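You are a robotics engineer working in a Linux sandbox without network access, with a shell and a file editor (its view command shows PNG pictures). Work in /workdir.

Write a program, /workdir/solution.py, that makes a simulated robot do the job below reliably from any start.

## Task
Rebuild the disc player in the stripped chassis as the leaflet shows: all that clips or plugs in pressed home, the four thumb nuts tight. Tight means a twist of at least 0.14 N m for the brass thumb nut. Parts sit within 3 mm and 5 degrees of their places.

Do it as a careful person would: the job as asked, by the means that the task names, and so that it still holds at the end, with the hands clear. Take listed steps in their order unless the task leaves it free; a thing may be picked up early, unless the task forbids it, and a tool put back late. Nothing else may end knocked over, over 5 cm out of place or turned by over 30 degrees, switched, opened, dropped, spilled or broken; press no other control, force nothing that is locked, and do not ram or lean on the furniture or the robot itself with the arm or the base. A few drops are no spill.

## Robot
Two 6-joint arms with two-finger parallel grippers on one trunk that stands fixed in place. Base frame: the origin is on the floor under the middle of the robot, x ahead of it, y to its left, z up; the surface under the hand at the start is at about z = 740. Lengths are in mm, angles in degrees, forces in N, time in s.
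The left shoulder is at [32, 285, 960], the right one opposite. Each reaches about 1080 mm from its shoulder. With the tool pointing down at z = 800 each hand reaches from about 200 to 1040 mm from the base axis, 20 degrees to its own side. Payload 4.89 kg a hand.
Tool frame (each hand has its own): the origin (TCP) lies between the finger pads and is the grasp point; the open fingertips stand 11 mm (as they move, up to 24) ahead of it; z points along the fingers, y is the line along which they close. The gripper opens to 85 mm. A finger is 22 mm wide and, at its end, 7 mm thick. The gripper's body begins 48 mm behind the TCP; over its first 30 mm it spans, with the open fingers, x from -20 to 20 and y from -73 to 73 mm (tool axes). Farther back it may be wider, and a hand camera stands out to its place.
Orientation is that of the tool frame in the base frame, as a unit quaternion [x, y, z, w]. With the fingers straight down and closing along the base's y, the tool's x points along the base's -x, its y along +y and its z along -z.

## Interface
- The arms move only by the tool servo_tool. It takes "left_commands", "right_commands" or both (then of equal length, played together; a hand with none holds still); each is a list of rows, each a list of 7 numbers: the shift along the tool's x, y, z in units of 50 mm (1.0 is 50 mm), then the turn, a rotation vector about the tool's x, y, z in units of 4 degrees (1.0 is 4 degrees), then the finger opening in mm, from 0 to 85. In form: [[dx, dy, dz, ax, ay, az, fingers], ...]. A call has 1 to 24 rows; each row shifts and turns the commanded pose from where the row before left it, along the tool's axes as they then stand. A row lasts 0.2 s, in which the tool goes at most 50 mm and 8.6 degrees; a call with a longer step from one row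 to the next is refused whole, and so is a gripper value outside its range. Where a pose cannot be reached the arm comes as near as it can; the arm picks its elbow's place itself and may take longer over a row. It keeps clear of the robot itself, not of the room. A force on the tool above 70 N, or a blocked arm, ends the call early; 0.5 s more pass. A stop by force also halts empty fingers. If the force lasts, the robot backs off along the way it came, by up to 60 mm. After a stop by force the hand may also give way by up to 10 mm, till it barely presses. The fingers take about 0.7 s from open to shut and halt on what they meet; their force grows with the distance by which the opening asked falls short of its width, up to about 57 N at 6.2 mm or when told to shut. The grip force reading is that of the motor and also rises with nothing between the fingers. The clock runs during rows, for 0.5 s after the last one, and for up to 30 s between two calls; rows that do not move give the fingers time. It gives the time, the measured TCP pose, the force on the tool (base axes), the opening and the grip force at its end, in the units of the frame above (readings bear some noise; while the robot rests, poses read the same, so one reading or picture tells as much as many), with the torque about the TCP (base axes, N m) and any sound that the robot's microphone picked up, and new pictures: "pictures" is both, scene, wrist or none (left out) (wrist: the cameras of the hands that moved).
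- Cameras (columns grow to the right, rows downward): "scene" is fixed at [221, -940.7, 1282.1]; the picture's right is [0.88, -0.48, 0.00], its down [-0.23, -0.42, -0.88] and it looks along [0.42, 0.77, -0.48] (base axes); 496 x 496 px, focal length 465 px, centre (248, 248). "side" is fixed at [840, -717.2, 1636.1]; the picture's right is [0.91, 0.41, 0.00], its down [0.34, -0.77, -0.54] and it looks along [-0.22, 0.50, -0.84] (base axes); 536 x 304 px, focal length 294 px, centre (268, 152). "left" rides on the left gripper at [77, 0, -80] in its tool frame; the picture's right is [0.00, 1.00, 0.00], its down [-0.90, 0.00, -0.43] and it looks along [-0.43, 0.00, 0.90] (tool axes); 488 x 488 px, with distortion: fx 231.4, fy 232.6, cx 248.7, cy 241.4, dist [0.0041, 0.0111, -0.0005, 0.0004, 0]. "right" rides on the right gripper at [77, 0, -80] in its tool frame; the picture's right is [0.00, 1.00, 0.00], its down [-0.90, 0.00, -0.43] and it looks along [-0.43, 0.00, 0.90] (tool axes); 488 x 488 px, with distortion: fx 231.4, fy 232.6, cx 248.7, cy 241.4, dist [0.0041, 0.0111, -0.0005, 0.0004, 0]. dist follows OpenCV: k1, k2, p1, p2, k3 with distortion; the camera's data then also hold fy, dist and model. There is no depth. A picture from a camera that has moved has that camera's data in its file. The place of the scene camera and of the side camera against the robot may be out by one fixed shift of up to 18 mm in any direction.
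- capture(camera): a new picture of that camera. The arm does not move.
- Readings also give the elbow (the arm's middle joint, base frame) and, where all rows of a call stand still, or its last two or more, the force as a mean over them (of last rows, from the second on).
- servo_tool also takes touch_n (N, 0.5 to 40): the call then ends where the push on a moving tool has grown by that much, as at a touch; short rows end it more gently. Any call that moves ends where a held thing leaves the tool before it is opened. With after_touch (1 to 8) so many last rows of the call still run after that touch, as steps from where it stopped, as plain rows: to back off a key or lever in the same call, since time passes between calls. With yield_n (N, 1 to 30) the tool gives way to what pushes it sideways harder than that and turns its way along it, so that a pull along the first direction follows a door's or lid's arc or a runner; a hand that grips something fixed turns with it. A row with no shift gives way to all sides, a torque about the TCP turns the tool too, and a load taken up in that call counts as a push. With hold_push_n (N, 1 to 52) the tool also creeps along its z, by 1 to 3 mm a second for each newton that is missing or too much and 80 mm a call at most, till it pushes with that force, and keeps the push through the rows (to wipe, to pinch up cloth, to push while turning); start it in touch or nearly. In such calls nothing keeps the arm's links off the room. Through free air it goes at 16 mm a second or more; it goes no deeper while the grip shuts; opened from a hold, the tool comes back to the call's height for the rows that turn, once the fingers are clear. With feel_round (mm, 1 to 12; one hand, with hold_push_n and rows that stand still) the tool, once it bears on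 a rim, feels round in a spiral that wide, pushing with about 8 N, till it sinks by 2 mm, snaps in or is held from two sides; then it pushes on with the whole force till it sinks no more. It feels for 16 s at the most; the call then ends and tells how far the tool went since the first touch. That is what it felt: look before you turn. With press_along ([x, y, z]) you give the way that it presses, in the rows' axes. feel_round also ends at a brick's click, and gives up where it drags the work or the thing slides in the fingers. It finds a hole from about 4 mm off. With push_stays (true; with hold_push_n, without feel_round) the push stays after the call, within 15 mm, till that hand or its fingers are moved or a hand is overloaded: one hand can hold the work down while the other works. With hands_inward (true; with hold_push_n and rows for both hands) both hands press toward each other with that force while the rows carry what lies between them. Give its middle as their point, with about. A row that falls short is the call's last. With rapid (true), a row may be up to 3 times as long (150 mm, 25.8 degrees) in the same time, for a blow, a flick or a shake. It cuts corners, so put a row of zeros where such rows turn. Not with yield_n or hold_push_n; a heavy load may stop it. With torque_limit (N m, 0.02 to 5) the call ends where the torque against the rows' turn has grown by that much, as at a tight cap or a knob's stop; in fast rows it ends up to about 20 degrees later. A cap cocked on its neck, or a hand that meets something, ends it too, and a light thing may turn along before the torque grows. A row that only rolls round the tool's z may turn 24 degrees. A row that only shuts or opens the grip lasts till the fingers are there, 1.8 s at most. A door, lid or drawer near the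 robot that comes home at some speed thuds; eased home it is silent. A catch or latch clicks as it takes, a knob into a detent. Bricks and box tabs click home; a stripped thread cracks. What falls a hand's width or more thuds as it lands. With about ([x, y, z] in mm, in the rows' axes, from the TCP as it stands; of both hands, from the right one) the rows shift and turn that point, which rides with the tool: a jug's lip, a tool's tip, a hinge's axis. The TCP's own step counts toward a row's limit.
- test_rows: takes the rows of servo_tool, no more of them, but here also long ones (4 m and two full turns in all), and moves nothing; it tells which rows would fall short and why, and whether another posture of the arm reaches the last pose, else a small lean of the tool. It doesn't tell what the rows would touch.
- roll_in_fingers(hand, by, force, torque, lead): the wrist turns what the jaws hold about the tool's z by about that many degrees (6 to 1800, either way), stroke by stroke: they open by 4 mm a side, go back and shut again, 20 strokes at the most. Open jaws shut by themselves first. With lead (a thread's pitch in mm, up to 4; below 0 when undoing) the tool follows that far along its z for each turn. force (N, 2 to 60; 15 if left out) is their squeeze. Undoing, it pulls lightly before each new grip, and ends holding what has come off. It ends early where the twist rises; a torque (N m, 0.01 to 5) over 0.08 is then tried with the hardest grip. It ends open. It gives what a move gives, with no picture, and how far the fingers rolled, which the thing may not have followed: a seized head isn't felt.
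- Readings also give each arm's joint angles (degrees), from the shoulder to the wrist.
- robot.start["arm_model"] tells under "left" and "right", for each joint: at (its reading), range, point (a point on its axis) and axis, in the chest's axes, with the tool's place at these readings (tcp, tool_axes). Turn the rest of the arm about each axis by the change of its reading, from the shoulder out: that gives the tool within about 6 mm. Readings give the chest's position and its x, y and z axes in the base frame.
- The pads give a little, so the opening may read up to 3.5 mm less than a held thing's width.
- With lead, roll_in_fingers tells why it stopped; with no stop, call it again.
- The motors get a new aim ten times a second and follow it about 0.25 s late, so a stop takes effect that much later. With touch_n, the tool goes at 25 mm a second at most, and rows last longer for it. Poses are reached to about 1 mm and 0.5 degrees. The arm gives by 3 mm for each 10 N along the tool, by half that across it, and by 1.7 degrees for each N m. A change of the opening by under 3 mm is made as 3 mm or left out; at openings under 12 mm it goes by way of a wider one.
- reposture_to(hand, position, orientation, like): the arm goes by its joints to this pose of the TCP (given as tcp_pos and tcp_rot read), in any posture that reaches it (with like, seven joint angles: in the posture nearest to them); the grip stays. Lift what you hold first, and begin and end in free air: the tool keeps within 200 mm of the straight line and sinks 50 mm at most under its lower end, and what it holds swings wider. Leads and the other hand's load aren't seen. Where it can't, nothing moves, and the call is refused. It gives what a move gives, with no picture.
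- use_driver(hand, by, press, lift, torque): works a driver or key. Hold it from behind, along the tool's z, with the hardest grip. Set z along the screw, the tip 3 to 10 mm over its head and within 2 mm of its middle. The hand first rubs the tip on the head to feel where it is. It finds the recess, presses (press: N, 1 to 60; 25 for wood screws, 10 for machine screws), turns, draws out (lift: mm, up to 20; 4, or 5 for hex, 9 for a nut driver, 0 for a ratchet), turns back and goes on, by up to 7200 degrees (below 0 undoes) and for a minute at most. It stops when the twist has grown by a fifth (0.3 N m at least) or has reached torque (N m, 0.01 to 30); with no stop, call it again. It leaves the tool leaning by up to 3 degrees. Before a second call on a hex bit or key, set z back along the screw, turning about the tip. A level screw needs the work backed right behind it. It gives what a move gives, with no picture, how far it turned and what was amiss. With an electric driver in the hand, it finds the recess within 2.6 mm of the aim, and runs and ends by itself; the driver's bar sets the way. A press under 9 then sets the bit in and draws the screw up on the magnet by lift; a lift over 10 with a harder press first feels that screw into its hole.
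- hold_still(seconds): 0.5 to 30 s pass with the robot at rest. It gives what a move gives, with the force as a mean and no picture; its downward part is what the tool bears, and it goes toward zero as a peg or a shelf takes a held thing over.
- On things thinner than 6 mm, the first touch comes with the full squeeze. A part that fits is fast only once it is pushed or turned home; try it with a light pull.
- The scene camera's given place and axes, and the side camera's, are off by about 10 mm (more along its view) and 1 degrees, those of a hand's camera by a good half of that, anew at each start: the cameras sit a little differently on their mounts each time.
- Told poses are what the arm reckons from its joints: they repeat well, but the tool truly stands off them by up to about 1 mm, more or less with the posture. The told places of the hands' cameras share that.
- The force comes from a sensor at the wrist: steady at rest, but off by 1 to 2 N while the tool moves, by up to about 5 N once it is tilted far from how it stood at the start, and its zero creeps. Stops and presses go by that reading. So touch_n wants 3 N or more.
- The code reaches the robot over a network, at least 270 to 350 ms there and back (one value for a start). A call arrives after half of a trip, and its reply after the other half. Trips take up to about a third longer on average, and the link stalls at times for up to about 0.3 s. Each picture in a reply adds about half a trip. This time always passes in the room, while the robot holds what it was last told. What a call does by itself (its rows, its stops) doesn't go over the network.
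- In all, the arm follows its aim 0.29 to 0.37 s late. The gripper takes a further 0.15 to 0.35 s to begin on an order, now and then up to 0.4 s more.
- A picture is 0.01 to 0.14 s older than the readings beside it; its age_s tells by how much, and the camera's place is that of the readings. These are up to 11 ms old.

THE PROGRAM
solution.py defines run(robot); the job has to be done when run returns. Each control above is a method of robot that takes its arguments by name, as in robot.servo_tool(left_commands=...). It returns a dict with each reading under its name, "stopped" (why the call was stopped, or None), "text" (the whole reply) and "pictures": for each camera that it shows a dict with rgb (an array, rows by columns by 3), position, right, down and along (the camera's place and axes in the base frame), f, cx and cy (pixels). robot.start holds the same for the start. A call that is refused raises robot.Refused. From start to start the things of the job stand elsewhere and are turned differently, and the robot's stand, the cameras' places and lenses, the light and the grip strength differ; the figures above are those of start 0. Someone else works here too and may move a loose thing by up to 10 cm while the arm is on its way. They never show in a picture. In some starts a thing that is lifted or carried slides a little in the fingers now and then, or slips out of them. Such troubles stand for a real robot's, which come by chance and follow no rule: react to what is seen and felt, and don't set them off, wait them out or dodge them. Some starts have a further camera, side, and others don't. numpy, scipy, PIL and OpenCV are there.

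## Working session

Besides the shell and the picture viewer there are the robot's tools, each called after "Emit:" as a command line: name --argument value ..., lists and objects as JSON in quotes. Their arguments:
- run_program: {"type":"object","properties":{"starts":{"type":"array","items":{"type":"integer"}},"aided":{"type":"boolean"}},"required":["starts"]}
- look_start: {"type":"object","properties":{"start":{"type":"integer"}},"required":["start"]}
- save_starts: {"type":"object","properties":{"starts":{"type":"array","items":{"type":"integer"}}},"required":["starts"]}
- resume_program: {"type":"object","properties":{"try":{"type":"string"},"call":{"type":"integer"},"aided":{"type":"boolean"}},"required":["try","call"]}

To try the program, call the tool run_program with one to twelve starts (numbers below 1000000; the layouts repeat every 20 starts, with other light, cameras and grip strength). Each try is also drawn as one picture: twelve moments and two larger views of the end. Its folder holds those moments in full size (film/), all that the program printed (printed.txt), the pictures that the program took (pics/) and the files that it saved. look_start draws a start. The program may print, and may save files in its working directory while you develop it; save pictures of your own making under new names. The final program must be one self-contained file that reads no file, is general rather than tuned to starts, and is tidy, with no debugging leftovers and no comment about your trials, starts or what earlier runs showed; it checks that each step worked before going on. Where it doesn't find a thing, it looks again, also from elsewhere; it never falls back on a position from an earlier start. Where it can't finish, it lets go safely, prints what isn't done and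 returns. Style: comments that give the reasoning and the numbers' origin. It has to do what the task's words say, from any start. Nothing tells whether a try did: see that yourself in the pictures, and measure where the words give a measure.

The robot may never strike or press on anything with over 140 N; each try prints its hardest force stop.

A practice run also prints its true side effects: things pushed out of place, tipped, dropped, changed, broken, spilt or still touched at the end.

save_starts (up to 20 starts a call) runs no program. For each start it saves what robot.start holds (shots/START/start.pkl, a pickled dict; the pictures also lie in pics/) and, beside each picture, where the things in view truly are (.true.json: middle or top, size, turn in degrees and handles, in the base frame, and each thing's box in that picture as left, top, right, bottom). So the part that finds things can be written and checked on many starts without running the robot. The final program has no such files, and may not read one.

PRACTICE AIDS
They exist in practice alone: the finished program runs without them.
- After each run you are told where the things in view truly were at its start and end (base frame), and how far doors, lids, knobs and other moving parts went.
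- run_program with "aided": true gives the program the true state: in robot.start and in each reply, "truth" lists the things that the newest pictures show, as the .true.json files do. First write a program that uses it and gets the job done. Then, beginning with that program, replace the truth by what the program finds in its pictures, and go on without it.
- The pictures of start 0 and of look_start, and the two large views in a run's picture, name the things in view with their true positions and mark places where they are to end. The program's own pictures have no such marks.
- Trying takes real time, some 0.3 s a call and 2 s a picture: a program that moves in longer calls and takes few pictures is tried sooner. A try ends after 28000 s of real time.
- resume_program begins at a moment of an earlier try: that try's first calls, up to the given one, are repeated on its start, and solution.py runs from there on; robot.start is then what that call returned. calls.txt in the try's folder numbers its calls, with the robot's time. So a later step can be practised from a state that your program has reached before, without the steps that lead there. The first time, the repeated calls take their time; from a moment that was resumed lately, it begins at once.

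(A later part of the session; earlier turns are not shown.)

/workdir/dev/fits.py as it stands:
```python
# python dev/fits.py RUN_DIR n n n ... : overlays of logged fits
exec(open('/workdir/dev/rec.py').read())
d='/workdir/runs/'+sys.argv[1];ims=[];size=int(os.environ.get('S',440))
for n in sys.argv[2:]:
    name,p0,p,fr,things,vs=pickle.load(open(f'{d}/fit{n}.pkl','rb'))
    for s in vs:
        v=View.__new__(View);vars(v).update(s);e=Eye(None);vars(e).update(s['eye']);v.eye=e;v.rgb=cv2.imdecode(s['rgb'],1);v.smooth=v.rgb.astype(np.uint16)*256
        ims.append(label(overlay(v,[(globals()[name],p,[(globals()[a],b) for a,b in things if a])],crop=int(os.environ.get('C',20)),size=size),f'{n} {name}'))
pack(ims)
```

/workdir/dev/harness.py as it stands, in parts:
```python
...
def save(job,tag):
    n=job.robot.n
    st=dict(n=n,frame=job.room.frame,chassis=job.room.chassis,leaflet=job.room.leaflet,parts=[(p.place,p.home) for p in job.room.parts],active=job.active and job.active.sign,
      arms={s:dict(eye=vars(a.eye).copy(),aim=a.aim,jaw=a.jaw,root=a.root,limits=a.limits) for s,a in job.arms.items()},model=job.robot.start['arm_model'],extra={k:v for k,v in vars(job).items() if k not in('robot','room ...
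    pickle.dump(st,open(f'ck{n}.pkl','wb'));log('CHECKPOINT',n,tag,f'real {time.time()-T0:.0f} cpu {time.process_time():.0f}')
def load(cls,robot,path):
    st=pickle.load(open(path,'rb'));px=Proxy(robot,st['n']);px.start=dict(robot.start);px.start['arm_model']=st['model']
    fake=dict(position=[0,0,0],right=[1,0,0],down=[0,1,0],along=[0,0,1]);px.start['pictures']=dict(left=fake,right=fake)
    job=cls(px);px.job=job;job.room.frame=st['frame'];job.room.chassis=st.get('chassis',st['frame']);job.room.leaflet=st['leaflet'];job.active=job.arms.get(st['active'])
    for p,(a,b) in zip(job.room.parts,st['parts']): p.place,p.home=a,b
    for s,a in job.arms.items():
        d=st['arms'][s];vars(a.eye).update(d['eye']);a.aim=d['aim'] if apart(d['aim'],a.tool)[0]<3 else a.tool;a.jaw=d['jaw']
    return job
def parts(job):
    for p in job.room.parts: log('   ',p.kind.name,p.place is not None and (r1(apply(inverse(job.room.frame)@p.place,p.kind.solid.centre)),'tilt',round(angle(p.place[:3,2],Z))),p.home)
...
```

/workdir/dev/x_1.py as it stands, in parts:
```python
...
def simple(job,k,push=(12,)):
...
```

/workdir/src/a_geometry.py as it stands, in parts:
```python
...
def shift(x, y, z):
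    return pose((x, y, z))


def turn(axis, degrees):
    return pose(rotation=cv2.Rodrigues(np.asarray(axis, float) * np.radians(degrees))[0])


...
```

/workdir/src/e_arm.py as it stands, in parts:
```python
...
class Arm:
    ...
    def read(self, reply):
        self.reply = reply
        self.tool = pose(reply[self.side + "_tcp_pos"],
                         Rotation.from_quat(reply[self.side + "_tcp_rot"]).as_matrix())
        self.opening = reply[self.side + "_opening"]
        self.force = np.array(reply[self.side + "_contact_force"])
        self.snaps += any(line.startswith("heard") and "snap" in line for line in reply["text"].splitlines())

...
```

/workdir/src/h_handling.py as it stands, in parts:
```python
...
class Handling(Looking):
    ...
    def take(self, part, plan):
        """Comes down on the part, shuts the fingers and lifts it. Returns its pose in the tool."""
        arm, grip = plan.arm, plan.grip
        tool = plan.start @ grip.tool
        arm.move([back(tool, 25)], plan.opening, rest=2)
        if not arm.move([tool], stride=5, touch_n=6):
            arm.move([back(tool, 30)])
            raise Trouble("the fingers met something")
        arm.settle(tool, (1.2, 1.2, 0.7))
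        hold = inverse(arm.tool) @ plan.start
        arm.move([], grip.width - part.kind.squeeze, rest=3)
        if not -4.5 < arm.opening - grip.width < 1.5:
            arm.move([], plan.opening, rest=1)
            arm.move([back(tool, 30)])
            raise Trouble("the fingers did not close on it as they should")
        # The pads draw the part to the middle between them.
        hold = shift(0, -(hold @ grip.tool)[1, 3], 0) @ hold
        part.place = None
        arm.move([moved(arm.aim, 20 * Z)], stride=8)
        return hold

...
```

```bash
cd /workdir && cut -c1-190 runs/016_start11/log.txt
```

```text
    decoder board ('[12.2,-127.9,36.3]', 'tilt', 0) True
    mains board ('[7.9,138.6,36.0]', 'tilt', 0) True
    switch ('[93.0,138.6,42.8]', 'tilt', 0) True
    fuse ('[198.4,400.3,3.6]', 'tilt', 2) False
    tuner ('[89.5,-312.0,17.9]', 'tilt', 1) False
    cooler ('[39.9,-356.0,10.9]', 'tilt', 0) False
    damper ('[-55.6,398.5,6.1]', 'tilt', 2) False
    damper ('[-48.5,433.5,6.1]', 'tilt', 1) False
    damper ('[16.5,449.2,1.3]', 'tilt', 36) False
    damper ('[16.5,449.2,1.2]', 'tilt', 36) False
    drive ('[-72.7,288.3,15.6]', 'tilt', 0) False
    thumb nut ('[-48.0,-341.2,6.5]', 'tilt', 2) False
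    thumb nut ('[-109.0,-401.2,5.8]', 'tilt', 1) False
    thumb nut ('[16.0,-412.2,6.0]', 'tilt', 0) False
    thumb nut ('[110.0,-258.2,6.6]', 'tilt', 2) False
    clamp bridge ('[162.8,-240.1,7.1]', 'tilt', 1) False
    display ('[212.3,-428.4,3.1]', 'tilt', 83) False
    front panel ('[157.0,40.0,23.0]', 'tilt', 0) False
CHECKPOINT 88 3 real 1 cpu 0
plan fuse (np.float64(3.34), 'left', 17.6) 0.2
  89 t225 l 14r j85  @ [242.5,443.9,80.8] F [0.3,0.5,0.4] M [-0.08,0.04,0.02] o 85.1 0.1 
    fit#1 FUSE 2 v d [0.6,0.2,-0.15] [-1.1,1.1,-0.0] w 0.54
    fit#2 FUSE 2 v d [0.0,0.0,-0.04] [-0.3,0.3,0.0] w 0.54
  91 t230 l 3r j18  @ [201.3,402.1,51.8] F [0.3,0.6,0.5] M [-0.1,0.03,0.02] o 17.6 0.0 
  92 t232 l 5r j18 {'touch_n': 6} @ [199.8,401.1,27.3] F [0.6,0.7,0.7] M [-0.11,0.05,0.01] o 17.6 0.1 
  94 t236 l 3r j0  @ [200.1,402.1,26.2] F [0.3,0.5,0.7] M [-0.07,0.03,0.01] o 5.9 48.8 
    fit#3 FUSE 1 v d [-0.03,0.26,-0.02] [-0.2,-0.0,-0.2] w 0.28
    fit#4 CHASSIS 1 v d [0.5,0.49,0.3] [-0.0,-0.0,0.0] w 0.48
    fit#5 MAINS 1 v d [0.12,-0.65,0.4] [-0.0,-0.0,-0.0] w 0.54
     off seat  [-0.0,-0.1,9.3] [0.1,-0.2,-0.2]
  99 t251 l 7r j0 {'touch_n': 5} @ [-31.3,138.3,62.1] F [0.3,0.4,0.5] M [-0.07,0.02,0.01] o 5.9 48.9 r4 TOUCH
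     off seat sunk [0.1,-0.1,6.8] [0.1,0.0,-0.2]
  100 t252 l 4r j0 {'hold_push_n': 5} @ [-31.3,138.3,62.0] F [-0.8,0.9,4.7] M [-0.08,0.08,0.01] o 5.9 49.2 
     off seat pushed [0.1,-0.1,6.7] [0.1,-0.2,-0.2]
  101 t255 l 2r j10  @ [-31.3,138.3,62.1] F [0.5,0.3,0.2] M [-0.06,0.05,0.01] o 10.1 0.1 
    fit#6 FUSE 1 v d [0.06,-0.82,4.01] [-0.5,0.0,0.1] w 0.60
  103 t260 l 14r j0  @ [-31.5,138.6,78.3] F [0.6,0.0,-0.1] M [0.01,0.06,0.02] o 0.0 40.3 
  105 t264 l 8r j0 {'touch_n': 5} @ [-31.2,138.3,65.2] F [0.5,0.0,0.9] M [-0.03,0.02,0.02] o 0.0 40.2 r5 TOUCH
  106 t266 l 4r j0 {'hold_push_n': 8} @ [-30.8,138.4,64.3] F [1.6,-0.7,5.9] M [-0.04,0.02,0.04] o 0.0 39.8 
  107 t268 l 4r j0 {'hold_push_n': 12} @ [-30.7,138.3,63.9] F [-0.2,-0.4,10.7] M [-0.04,0.02,0.03] o 0.0 39.5 
  108 t270 l 4r j0 {'hold_push_n': 16} @ [-30.7,138.3,62.9] F [-1.4,-1.0,14.4] M [-0.01,0.05,-0.01] o 0.0 39.6 
  109 t271 l 4r j0 {'hold_push_n': 20} @ [-30.5,138.4,61.1] F [-1.5,0.7,16.3] M [0.05,0.1,0.04] o 0.0 39.8 heard: snap
top 1.5569731047778532
CHECKPOINT 110 4 real 75 cpu 2
plan tuner (np.float64(2.91), 'right', 23.6) 0.1
  112 t279 r 12r j85  @ [141.8,-309.7,110.2] F [-0.8,-0.6,1.0] M [0.07,-0.11,0.02] o 85.1 0.0 
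    fit#7 TUNER 2 v d [0.52,-0.13,0.11] [0.2,-0.0,0.3] w 0.42
    fit#8 TUNER 2 v d [-0.0,-0.01,0.01] [-0.0,-0.0,-0.0] w 0.41
  114 t284 r 3r j24  @ [82.0,-310.6,80.7] F [-0.7,0.1,1.1] M [-0.02,-0.09,0.02] o 24.1 0.0 
  115 t286 r 6r j24 {'touch_n': 6} @ [81.8,-311.3,55.7] F [-0.4,-0.2,1.3] M [0.03,-0.06,0.01] o 24.1 0.0 
  116 t288 r 3r j0  @ [81.8,-311.3,55.8] F [-0.5,-0.2,1.3] M [0.06,-0.08,0.01] o 12.0 50.1 
    fit#9 TUNER 1 v d [0.31,-0.05,0.06] [-0.0,-0.2,0.1] w 0.51
    fit#10 CHASSIS 1 v d [-0.02,-0.39,-0.29] [0.0,-0.0,-0.0] w 0.54
    fit#11 DECODER 1 v d [-0.24,-0.24,0.25] [-0.0,0.0,0.0] w 0.48
     off seat  [-0.2,-0.4,9.1] [0.2,-0.1,-0.0]
  120 t297 r 7r j0 {'touch_n': 5} @ [15.1,-159.1,84.9] F [-0.1,-0.1,1.6] M [-0.03,-0.13,0.04] o 12.0 50.2 r5 TOUCH
     off seat sunk [0.1,-0.2,5.3] [0.1,-0.3,-0.0]
  121 t299 r 4r j0 {'hold_push_n': 10} @ [14.8,-159.0,84.9] F [-0.7,-1.7,8.7] M [-0.07,-0.15,0.03] o 12.0 49.7 
  122 t301 r 4r j0 {'hold_push_n': 16} @ [15.2,-158.9,84.2] F [-2.6,-2.5,14.6] M [-0.09,-0.14,0.03] o 12.0 49.5 
  123 t302 r 4r j0 {'hold_push_n': 22} @ [15.5,-159.0,83.2] F [-4.5,-3.2,21.1] M [-0.13,-0.09,0.03] o 12.0 49.3 
  124 t304 r 4r j0 {'hold_push_n': 28} @ [15.4,-158.5,83.1] F [-6.4,-3.2,29.0] M [-0.14,-0.01,0.05] o 12.0 50.1 
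  125 t306 r 4r j0 {'hold_push_n': 34} @ [15.5,-158.0,83.0] F [-8.6,-1.4,35.2] M [-0.06,0.08,0.02] o 12.0 49.2 
     off seat pushed [0.5,0.9,3.4] [-0.0,-0.6,0.1]
  126 t309 r 2r j16  @ [15.6,-158.0,83.0] F [-1.0,-0.1,1.1] M [-0.01,-0.11,0.02] o 15.7 0.1 
    fit#12 TUNER 1 v d [0.71,1.03,3.31] [-0.3,-0.2,-0.5] w 0.46
  128 t312 r 2r j0  @ [18.5,-159.0,103.0] F [-0.8,0.0,0.1] M [-0.03,-0.09,-0.01] o 0.0 40.2 
  130 t316 r 7r j0 {'touch_n': 5} @ [18.8,-159.4,87.2] F [-0.6,-0.2,1.7] M [-0.01,-0.1,0.0] o 0.0 40.6 r7 TOUCH
  131 t318 r 4r j0 {'hold_push_n': 28} @ [18.8,-159.3,86.9] F [-7.0,-2.9,27.7] M [-0.13,0.17,0.0] o 0.0 40.0 
  132 t320 r 4r j0 {'hold_push_n': 32} @ [18.9,-159.2,86.9] F [-8.2,-3.2,32.1] M [-0.14,0.22,0.0] o 0.0 39.9 
  133 t321 r 4r j0 {'hold_push_n': 36} @ [18.9,-159.0,86.9] F [-9.4,-3.4,36.1] M [-0.18,0.23,0.0] o 0.0 39.4 
  134 t323 r 4r j0 {'hold_push_n': 40} @ [19.0,-158.9,86.8] F [-10.6,-3.9,39.8] M [-0.2,0.24,0.0] o 0.0 40.2 
  135 t325 r 4r j0 {'hold_push_n': 44} @ [20.0,-158.7,83.1] F [-2.6,-1.9,5.3] M [-0.05,-0.02,0.03] o 0.0 40.5 heard: snap | r4 the force on the tool passed its limit at 81 N (the readings ar
top 0.24568733182502456
CHECKPOINT 136 5 real 163 cpu 2
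plan cooler (np.float64(1.45), 'right', 42) 0.1
  137 t330 r 16r j85  @ [45.5,-296.7,87.3] F [-0.9,-0.6,1.2] M [0.06,-0.13,0.02] o 85.1 0.1 
    fit#13 COOLER 2 v d [0.57,0.21,-0.1] [-0.3,0.1,-0.3] w 0.57
    fit#14 COOLER 2 v d [0.0,-0.0,-0.01] [0.0,-0.0,-0.0] w 0.57
  139 t335 r 3r j42  @ [40.4,-356.3,56.6] F [-0.6,-0.5,0.7] M [0.06,-0.08,0.0] o 42.0 0.1 
  140 t337 r 5r j42 {'touch_n': 6} @ [40.5,-356.0,31.7] F [-0.4,-0.6,0.9] M [0.08,-0.03,0.03] o 42.0 0.0 
  142 t341 r 3r j0  @ [40.8,-355.5,32.4] F [-0.9,-0.9,0.9] M [0.1,-0.1,0.01] o 30.0 49.7 
    fit#15 COOLER 1 v d [0.42,-0.05,0.26] [-0.0,0.0,0.0] w 0.48
    fit#16 CHASSIS 1 v d [0.47,0.19,-0.02] [0.0,-0.0,0.0] w 0.49
    fit#17 DECODER 1 v d [0.32,-0.16,0.08] [-0.0,0.0,0.0] w 0.40
     off seat  [-0.1,0.0,8.3] [0.2,-0.0,0.2]
  146 t352 r 7r j0 {'touch_n': 5} @ [-24.9,-125.9,61.2] F [-0.9,-0.1,1.8] M [0.0,-0.13,0.01] o 30.0 49.7 r7 TOUCH
     off seat sunk [-0.3,0.1,1.8] [0.2,-0.0,0.2]
  147 t354 r 4r j0 {'hold_push_n': 10} @ [-24.5,-125.7,61.1] F [-1.9,-0.6,9.5] M [-0.06,-0.01,0.0] o 30.0 50.3 
  148 t356 r 4r j0 {'hold_push_n': 16} @ [-24.4,-125.8,61.0] F [-4.2,-2.0,16.0] M [-0.05,0.03,0.0] o 30.0 50.1 
  149 t358 r 4r j0 {'hold_push_n': 22} @ [-24.4,-125.8,61.0] F [-5.4,-2.4,20.7] M [-0.1,0.1,-0.02] o 30.0 49.2 
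  150 t359 r 4r j0 {'hold_push_n': 28} @ [-24.3,-125.7,60.9] F [-7.1,-3.6,26.7] M [-0.08,0.16,-0.04] o 30.0 50.0 
  151 t361 r 4r j0 {'hold_push_n': 34} @ [-24.6,-125.9,60.0] F [-9.2,-4.5,33.3] M [-0.15,0.18,-0.05] o 30.0 50.2 heard: snap
     off seat pushed [0.0,0.1,0.6] [0.0,-0.1,0.1]
  152 t364 r 2r j34  @ [-24.6,-126.0,60.1] F [-0.4,-0.4,0.8] M [0.05,-0.05,0.01] o 34.7 0.1 
    fit#18 COOLER 1 v d [-0.3,0.29,1.1] [-0.2,-0.1,0.2] w 0.46
CHECKPOINT 153 6 real 208 cpu 4
plan damper (np.float64(0.94), 'left', 28) 0.9
  155 t374 l 13r j85  @ [2.6,461.5,83.6] F [0.2,-0.1,-0.3] M [0.02,0.01,0.02] o 85.1 0.1 
    fit#19 DAMPER 2 v d [1.02,0.22,-1.01] [1.0,-0.9,0.0] w 0.59
    fit#20 DAMPER 2 v d [0.08,0.05,-0.24] [0.3,-0.2,0.0] w 0.59
  157 t379 l 3r j28  @ [-48.7,431.1,51.3] F [0.8,0.3,-0.5] M [-0.04,0.12,0.0] o 28.0 0.0 
  158 t382 l 5r j28 {'touch_n': 6} @ [-47.9,433.0,25.8] F [-0.2,0.2,-0.2] M [-0.02,-0.06,0.01] o 28.0 0.0 
  159 t384 l 3r j14  @ [-47.7,432.9,25.8] F [0.4,-0.2,-0.3] M [0.03,0.03,0.02] o 15.1 5.2 r3 the held thing left the tool; the commanded pose is now the measured one
  160 t386 l 3r j14  @ [-48.1,432.7,45.7] F [0.5,0.0,-0.9] M [0.02,0.05,-0.01] o 14.0 0.1 r3 the held thing left the tool; the commanded pose is now the measured one
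    fit#21 DAMPER 1 v d [0.18,-0.0,0.02] [0.0,0.0,0.0] w 0.02
    fit#22 CHASSIS 1 v d [-0.01,0.41,0.22] [0.0,-0.0,0.0] w 0.59
     off seat  [0.3,0.3,31.7] [-0.1,-0.0,-0.0]
  164 t398 l 18r j14 {'touch_n': 5} @ [65.5,65.0,40.1] F [0.0,0.1,0.6] M [-0.01,-0.02,0.03] o 14.0 0.0 r18 TOUCH
     off seat sunk [0.5,0.2,-2.0] [-0.1,-0.0,-0.0]
  165 t399 l 4r j14 {'hold_push_n': 8} @ [65.5,65.0,40.0] F [-2.7,0.9,8.4] M [0.02,0.02,0.03] o 14.0 0.2 
     off seat pushed [0.5,0.2,-2.1] [-0.1,-0.2,-0.0]
  166 t402 l 2r j20  @ [65.5,65.0,40.1] F [0.3,0.0,-0.1] M [-0.02,0.03,0.03] o 20.7 0.1 
    fit#23 DAMPER 1 v d [-0.18,-0.43,-0.45] [0.1,-0.0,0.0] w 0.06
CHECKPOINT 167 7 real 244 cpu 6
plan damper (np.float64(0.96), 'left', 28) 0.4
  168 t408 l 14r j85  @ [1.6,412.0,84.2] F [0.9,0.2,-0.2] M [-0.04,0.11,0.01] o 84.8 0.1 
    fit#24 DAMPER 2 v d [0.98,-0.07,-0.88] [-0.5,-1.8,-0.1] w 0.62
    fit#25 DAMPER 2 v d [0.13,0.05,-0.29] [0.0,-0.1,0.0] w 0.63
  170 t413 l 3r j28  @ [-56.3,397.4,52.4] F [0.3,0.0,-0.1] M [-0.01,0.01,0.02] o 28.3 0.0 
  171 t415 l 5r j28 {'touch_n': 6} @ [-56.1,398.0,27.5] F [0.4,0.7,0.0] M [-0.11,0.05,0.02] o 28.3 0.0 
  173 t418 l 3r j14  @ [-55.3,397.7,26.6] F [0.2,0.4,-0.4] M [-0.07,0.03,0.01] o 15.1 6.6 r3 the held thing left the tool; the commanded pose is now the measured one
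    fit#26 DAMPER 1 v d [1.18,-0.04,0.04] [0.0,0.2,-0.0] w 0.39
    fit#27 CHASSIS 1 v d [0.18,-0.02,-0.12] [0.0,0.0,-0.0] w 0.57
     off seat  [-0.4,0.3,31.5] [-0.1,0.3,0.0]
  177 t428 l 18r j14 {'touch_n': 5} @ [63.1,-46.6,71.3] F [0.9,0.6,0.4] M [-0.07,0.12,0.03] o 15.1 5.3 r5 TOUCH
  178 t432 l 4r j14 {'hold_push_n': 10, 'feel_round': 3} @ [63.1,-47.4,59.7] F [0.7,0.2,-0.1] M [-0.05,0.07,0.02] o 14.8 3.7 the left tool went since the first touch: [0.0, -0.2, -10.2] | r4
  179 t433 l 11r j14 {'touch_n': 5} @ [63.3,-47.4,59.6] F [0.8,0.7,0.4] M [-0.07,0.08,0.01] o 14.8 3.3 r3 TOUCH
  180 t438 l 4r j14 {'hold_push_n': 10, 'feel_round': 3} @ [63.8,-47.3,40.2] F [0.9,0.3,1.6] M [-0.01,0.02,0.01] o 14.0 1.7 the left tool went since the first touch: [0.3, 0.0, -18.9] | r4 i
     off seat sunk [0.1,-0.0,-2.5] [-0.2,0.0,-0.0]
  181 t440 l 4r j14 {'hold_push_n': 8} @ [63.7,-47.4,40.2] F [-1.7,1.5,8.3] M [0.03,0.06,0.05] o 14.0 1.8 
     off seat pushed [0.0,-0.1,-2.5] [-0.2,0.0,-0.0]
  182 t442 l 2r j20  @ [63.8,-47.3,40.2] F [0.7,0.1,0.2] M [-0.03,0.1,0.0] o 19.9 0.1 
    fit#28 DAMPER 1 v d [0.27,-0.51,1.22] [0.1,-0.0,-0.0] w 0.25
CHECKPOINT 183 end real 304 cpu 7
```

```bash
cd /workdir && grep -E "^  (178|180) " runs/016_start11/log.txt | cut -c120-700; C=50 python dev/fits.py 016_start11 6 21 25 26 28; ls runs/016_start11/pics | tail -4
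```

```text
8 3.7 the left tool went since the first touch: [0.0, -0.2, -10.2] | r4 the held thing left the tool; the commanded pose is now the measured one
 1.7 the left tool went since the first touch: [0.3, 0.0, -18.9] | r4 it sank and bears again, or is held from two sides; the commanded pose is now the measured one
217_left.json
217_left.png
226_left.json
226_left.png
```

View /workdir/view/a.png

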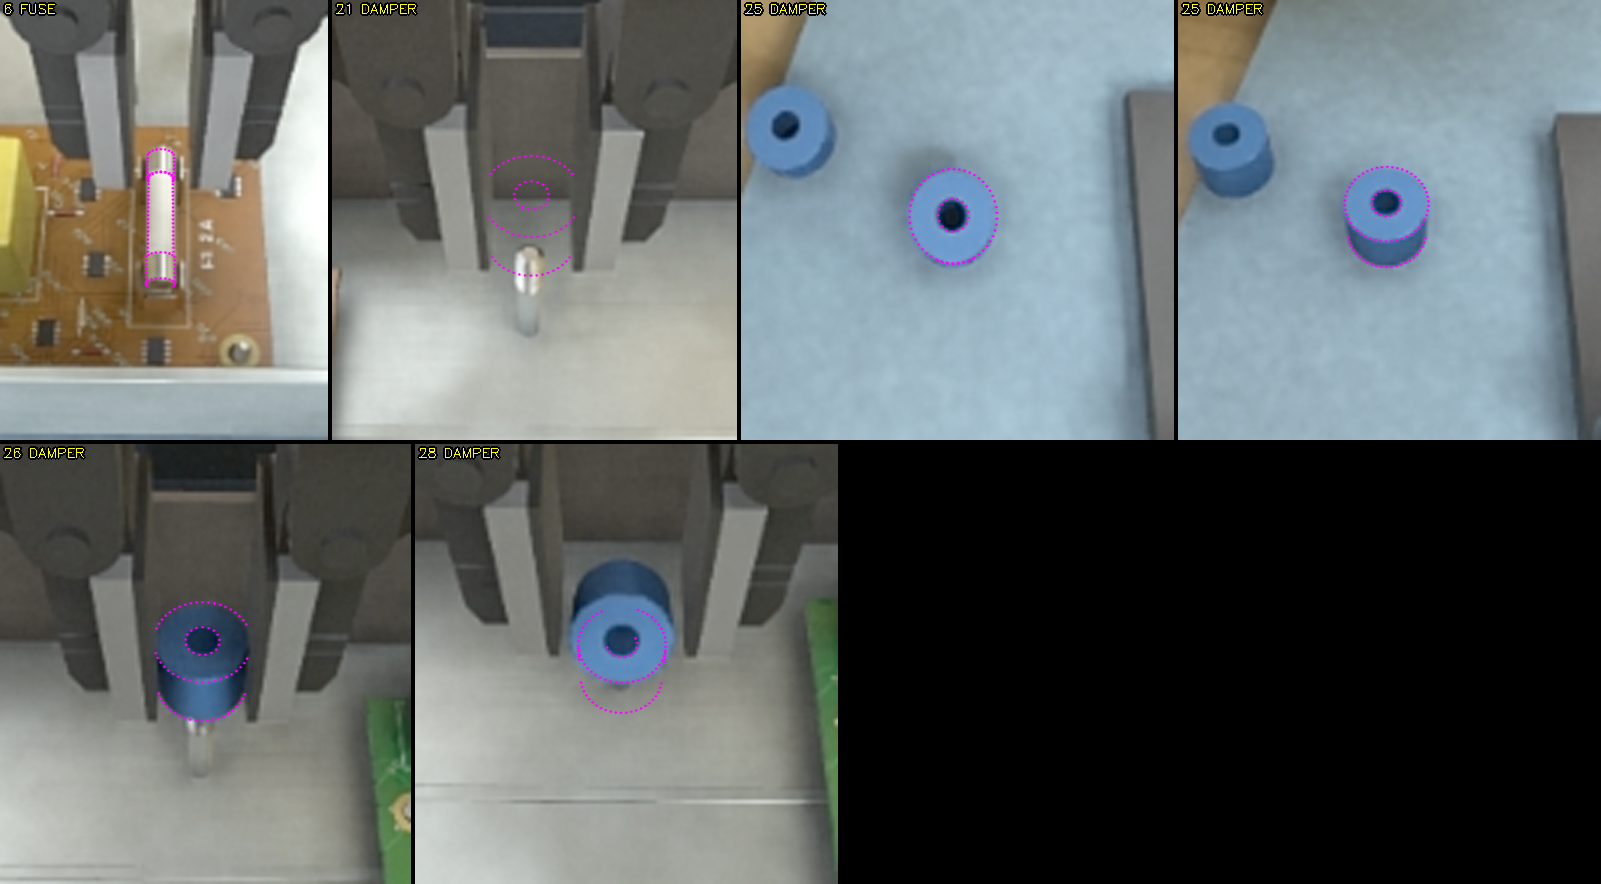

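```bash
cd /workdir && sed -i 's/if not -4.5 < arm.opening - grip.width < 1.5:/if not -7.5 < arm.opening - grip.width < 1.5:/' src/h_handling.py && cat > dev/x_2.py <<'E'
exec(open('/workdir/dev/x_1.py').read())
def run(robot):
    job=load(Fitting,robot,'/workdir/runs/016_start11/ck153.pkl');SHOW[0]=1
    job.room.parts[9].place=job.room.frame@shift(125,452,-1)@turn(X,90)
    KINDS['damper'].squeeze=85;simple(job,6,(8,14,20))
    KINDS['damper'].squeeze=5;simple(job,7,(8,14,20))
    save(job,'end')
E
```

```text
(no output)
```

Emit:
resume_program --try "016_start11" --call 153

```text
start 11: the program ran to its end; ended at 466 s after 40 calls; force stops 1, the hardest at 81 N; side effects: none; picture: runs/017_start11/film.png
truly, at the start (base frame, mm): stripped player chassis middle [677.0, 75.0, 777.0], turned -90.0 degrees; mains switch block middle [802.0, 466.0, 762.0], turned -142.0 degrees; blue rubber damper middle [622.0, 473.0, 754.0], turned -70.0 degrees; blue rubber damper middle [629.0, 508.0, 754.0], turned -104.0 degrees; blue rubber damper middle [694.0, 524.0, 749.0], turned 161.0 degrees; blue rubber damper middle [802.0, 527.0, 747.0], turned -1.0 degrees; black disc drive middle [605.0, 363.0, 764.0], turned 104.0 degrees; blue display board middle [889.0, -353.0, 752.0], turned 50.0 degrees; black front panel middle [834.0, 115.0, 771.0], turned -90.0 degrees; brown mains board middle [784.0, 365.0, 762.0], turned 0.0 degrees; green decoder board middle [650.0, -187.0, 762.0], turned -90.0 degrees; white ceramic fuse middle [876.0, 475.0, 751.0], turned 44.0 degrees; finned cooler middle [717.0, -281.0, 758.0], turned -6.0 degrees; tuner module middle [766.0, -237.0, 766.0], turned -90.0 degrees; brass thumb nut middle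 [629.0, -266.0, 754.0], turned -15.0 degrees; brass thumb nut middle [568.0, -326.0, 754.0], turned -150.0 degrees
truly, at the end (base frame, mm): stripped player chassis middle [678.0, 75.0, 777.0], turned -90.0 degrees; mains switch block middle [771.0, 213.0, 791.0], turned -90.0 degrees; blue rubber damper middle [742.0, 27.0, 769.0], turned -83.0 degrees; blue rubber damper middle [742.0, 139.0, 769.0], turned -133.0 degrees; blue rubber damper middle [694.0, 524.0, 749.0], turned 161.0 degrees; blue rubber damper middle [802.0, 527.0, 747.0], turned -1.0 degrees; black disc drive middle [605.0, 363.0, 764.0], turned 104.0 degrees; blue display board middle [891.0, -353.0, 752.0], turned 50.0 degrees; black front panel middle [834.0, 115.0, 771.0], turned -90.0 degrees; brown mains board middle [686.0, 213.0, 785.0], turned -90.0 degrees; green decoder board middle [693.0, -53.0, 785.0], turned -90.0 degrees; white ceramic fuse middle [646.0, 213.0, 782.0], turned -90.0 degrees; finned cooler middle [652.0, -51.0, 786.0], turned -90.0 degrees; tuner module middle [701.0, -84.0, 790.0], turned -90.0 degrees; brass thumb nut middle [629.0, -266.0, 754.0], turned -15.0 degrees; brass thumb nut middle [568.0, -326.0, 754.0], turned -150.0 degrees
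```

```bash
cd /workdir && cut -c1-260 runs/017_start11/log.txt;  C=50 python dev/fits.py 017_start11 3 5 8 10
```

```text
CHECKPOINT 153 6 real 276 cpu 1
plan damper (np.float64(0.94), 'left', 28) 0.8
  154 t371 r 15r j34  @ [-277.6,-404.6,251.3] F [-0.3,-0.6,0.9] M [0.08,-0.02,0.0] o 34.7 0.0 
  155 t374 l 13r j85  @ [2.4,461.5,83.5] F [0.2,0.1,-0.4] M [-0.03,0.01,0.02] o 85.1 0.1 
    fit#1 DAMPER 2 v d [0.63,-0.06,-0.27] [0.1,0.6,0.0] w 0.59
    fit#2 DAMPER 2 v d [0.03,0.0,-0.08] [-0.1,0.1,-0.0] w 0.59
  157 t379 l 3r j28  @ [-47.9,432.1,51.7] F [0.4,0.3,-0.2] M [-0.04,0.06,0.01] o 28.0 0.0 
  158 t381 l 5r j28 {'touch_n': 6} @ [-47.7,432.9,27.0] F [0.2,0.3,-0.4] M [-0.05,0.03,0.02] o 28.0 0.1 
  159 t383 l 3r j0  @ [-47.8,432.8,27.1] F [0.1,0.3,0.5] M [-0.04,0.02,0.01] o 12.9 49.9 
    fit#3 DAMPER 1 v d [1.08,-0.01,0.07] [0.0,0.0,0.0] w 0.25
    fit#4 CHASSIS 1 v d [-0.01,0.5,0.14] [0.0,-0.0,0.0] w 0.56
     off seat  [0.1,0.1,30.9] [-0.0,0.1,0.0]
  164 t394 l 18r j0 {'touch_n': 5} @ [64.6,64.7,71.5] F [1.1,-0.3,0.3] M [0.02,0.05,0.01] o 12.9 50.0 r4 TOUCH
  165 t398 l 4r j0 {'hold_push_n': 10, 'feel_round': 3} @ [64.7,65.3,61.2] F [0.2,0.3,1.0] M [-0.06,-0.02,0.02] o 16.0 49.8 the left tool went since the first touch: [0.3, 0.3, -10.4] | r4 it sank and bears again, or is held from two sides; the commanded pose 
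  166 t400 l 12r j0 {'touch_n': 5} @ [64.7,65.3,61.2] F [0.6,0.1,0.6] M [-0.03,0.04,0.02] o 16.0 50.1 r3 TOUCH
  167 t404 l 4r j0 {'hold_push_n': 10, 'feel_round': 3} @ [65.4,64.8,42.1] F [0.4,-0.2,1.2] M [-0.04,0.06,0.02] o 16.0 49.6 the left tool went since the first touch: [0.8, -0.5, -19.0] | r4 it sank and bears again, or is held from two sides; the commanded pose
     off seat sunk [1.4,-0.1,-0.2] [0.4,-0.4,0.0]
  168 t406 l 4r j0 {'hold_push_n': 8} @ [65.3,64.8,42.1] F [-1.6,0.4,8.5] M [0.05,0.13,0.02] o 16.0 50.6 
  169 t408 l 4r j0 {'hold_push_n': 14} @ [65.4,64.8,42.1] F [-2.8,0.7,14.5] M [0.04,0.27,0.0] o 16.0 49.7 
  170 t410 l 4r j0 {'hold_push_n': 20} @ [65.5,64.7,42.0] F [-6.4,2.2,21.4] M [0.09,0.16,-0.01] o 16.0 50.1 
     off seat pushed [1.5,-0.2,-0.3] [0.4,-0.4,0.0]
  171 t412 l 2r j20  @ [65.5,64.6,40.9] F [0.6,0.0,-0.1] M [0.0,0.08,0.02] o 20.7 0.2 
    fit#5 DAMPER 1 v d [0.57,-0.08,-0.56] [-0.0,-0.6,-0.0] w 0.47
CHECKPOINT 172 7 real 365 cpu 2
plan damper (np.float64(0.96), 'left', 28) 0.3
  173 t418 l 14r j85  @ [2.6,411.3,82.7] F [0.6,0.3,-0.2] M [-0.05,0.07,0.02] o 85.1 0.1 
    fit#6 DAMPER 2 v d [1.01,-0.07,-0.24] [-0.1,-2.0,-0.1] w 0.58
    fit#7 DAMPER 2 v d [0.09,0.02,-0.14] [-0.0,-0.4,-0.0] w 0.59
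  175 t423 l 3r j28  @ [-56.1,396.7,51.8] F [0.9,0.3,-0.2] M [-0.03,0.13,0.02] o 27.7 0.0 
  176 t425 l 5r j28 {'touch_n': 6} @ [-55.7,397.7,27.2] F [0.6,-0.1,-0.2] M [0.01,0.08,0.0] o 27.7 0.0 
  177 t428 l 3r j11  @ [-55.2,397.5,27.2] F [0.1,0.3,0.0] M [-0.05,0.0,0.02] o 14.0 19.0 
    fit#8 DAMPER 1 v d [0.42,-0.02,0.0] [0.0,0.1,-0.0] w 0.31
    fit#9 CHASSIS 1 v d [0.26,-0.21,-0.02] [0.0,-0.0,-0.0] w 0.57
     off seat  [0.1,-0.3,31.9] [-0.2,0.1,-0.0]
  185 t443 l 18r j11 {'touch_n': 5} @ [64.5,-47.8,72.3] F [0.2,0.3,0.6] M [-0.04,-0.01,0.01] o 14.0 18.8 r4 TOUCH
  186 t447 l 4r j11 {'hold_push_n': 10, 'feel_round': 3} @ [65.5,-47.8,61.2] F [1.1,0.6,0.9] M [-0.07,0.11,0.01] o 16.0 31.9 the left tool went since the first touch: [1.0, 0.0, -11.2] | r4 it sank and bears again, or is held from two sides; the commanded pose
  187 t449 l 12r j11 {'touch_n': 5} @ [65.5,-47.8,61.2] F [1.0,0.5,1.2] M [-0.06,0.08,0.02] o 16.0 32.1 r3 TOUCH
  188 t456 l 4r j11 {'hold_push_n': 10, 'feel_round': 3} @ [65.2,-46.9,42.2] F [0.8,0.2,1.7] M [-0.06,0.05,0.01] o 16.0 31.5 the left tool went since the first touch: [-0.2, 1.0, -19.1] | r4 it sank and bears again, or is held from two sides; the commanded pos
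     off seat sunk [0.9,0.5,-0.4] [-0.3,-0.3,0.0]
  189 t458 l 4r j11 {'hold_push_n': 8} @ [65.2,-47.0,42.2] F [-1.7,1.2,8.2] M [0.02,0.04,0.03] o 16.0 31.5 
  190 t459 l 4r j11 {'hold_push_n': 14} @ [65.3,-47.1,42.1] F [-3.0,1.9,14.1] M [0.07,0.08,0.04] o 16.0 32.0 
  191 t461 l 4r j11 {'hold_push_n': 20} @ [65.5,-47.2,42.1] F [-4.8,3.1,20.0] M [0.04,0.13,0.03] o 16.0 31.7 
     off seat pushed [1.2,0.2,-0.5] [-0.3,-0.4,0.0]
  192 t464 l 2r j20  @ [65.5,-47.1,42.1] F [0.3,0.4,0.5] M [-0.08,0.04,0.01] o 20.7 0.1 
    fit#10 DAMPER 1 v d [0.31,0.19,-0.54] [-0.3,-0.5,-0.0] w 0.48
CHECKPOINT 193 end real 463 cpu 3
```

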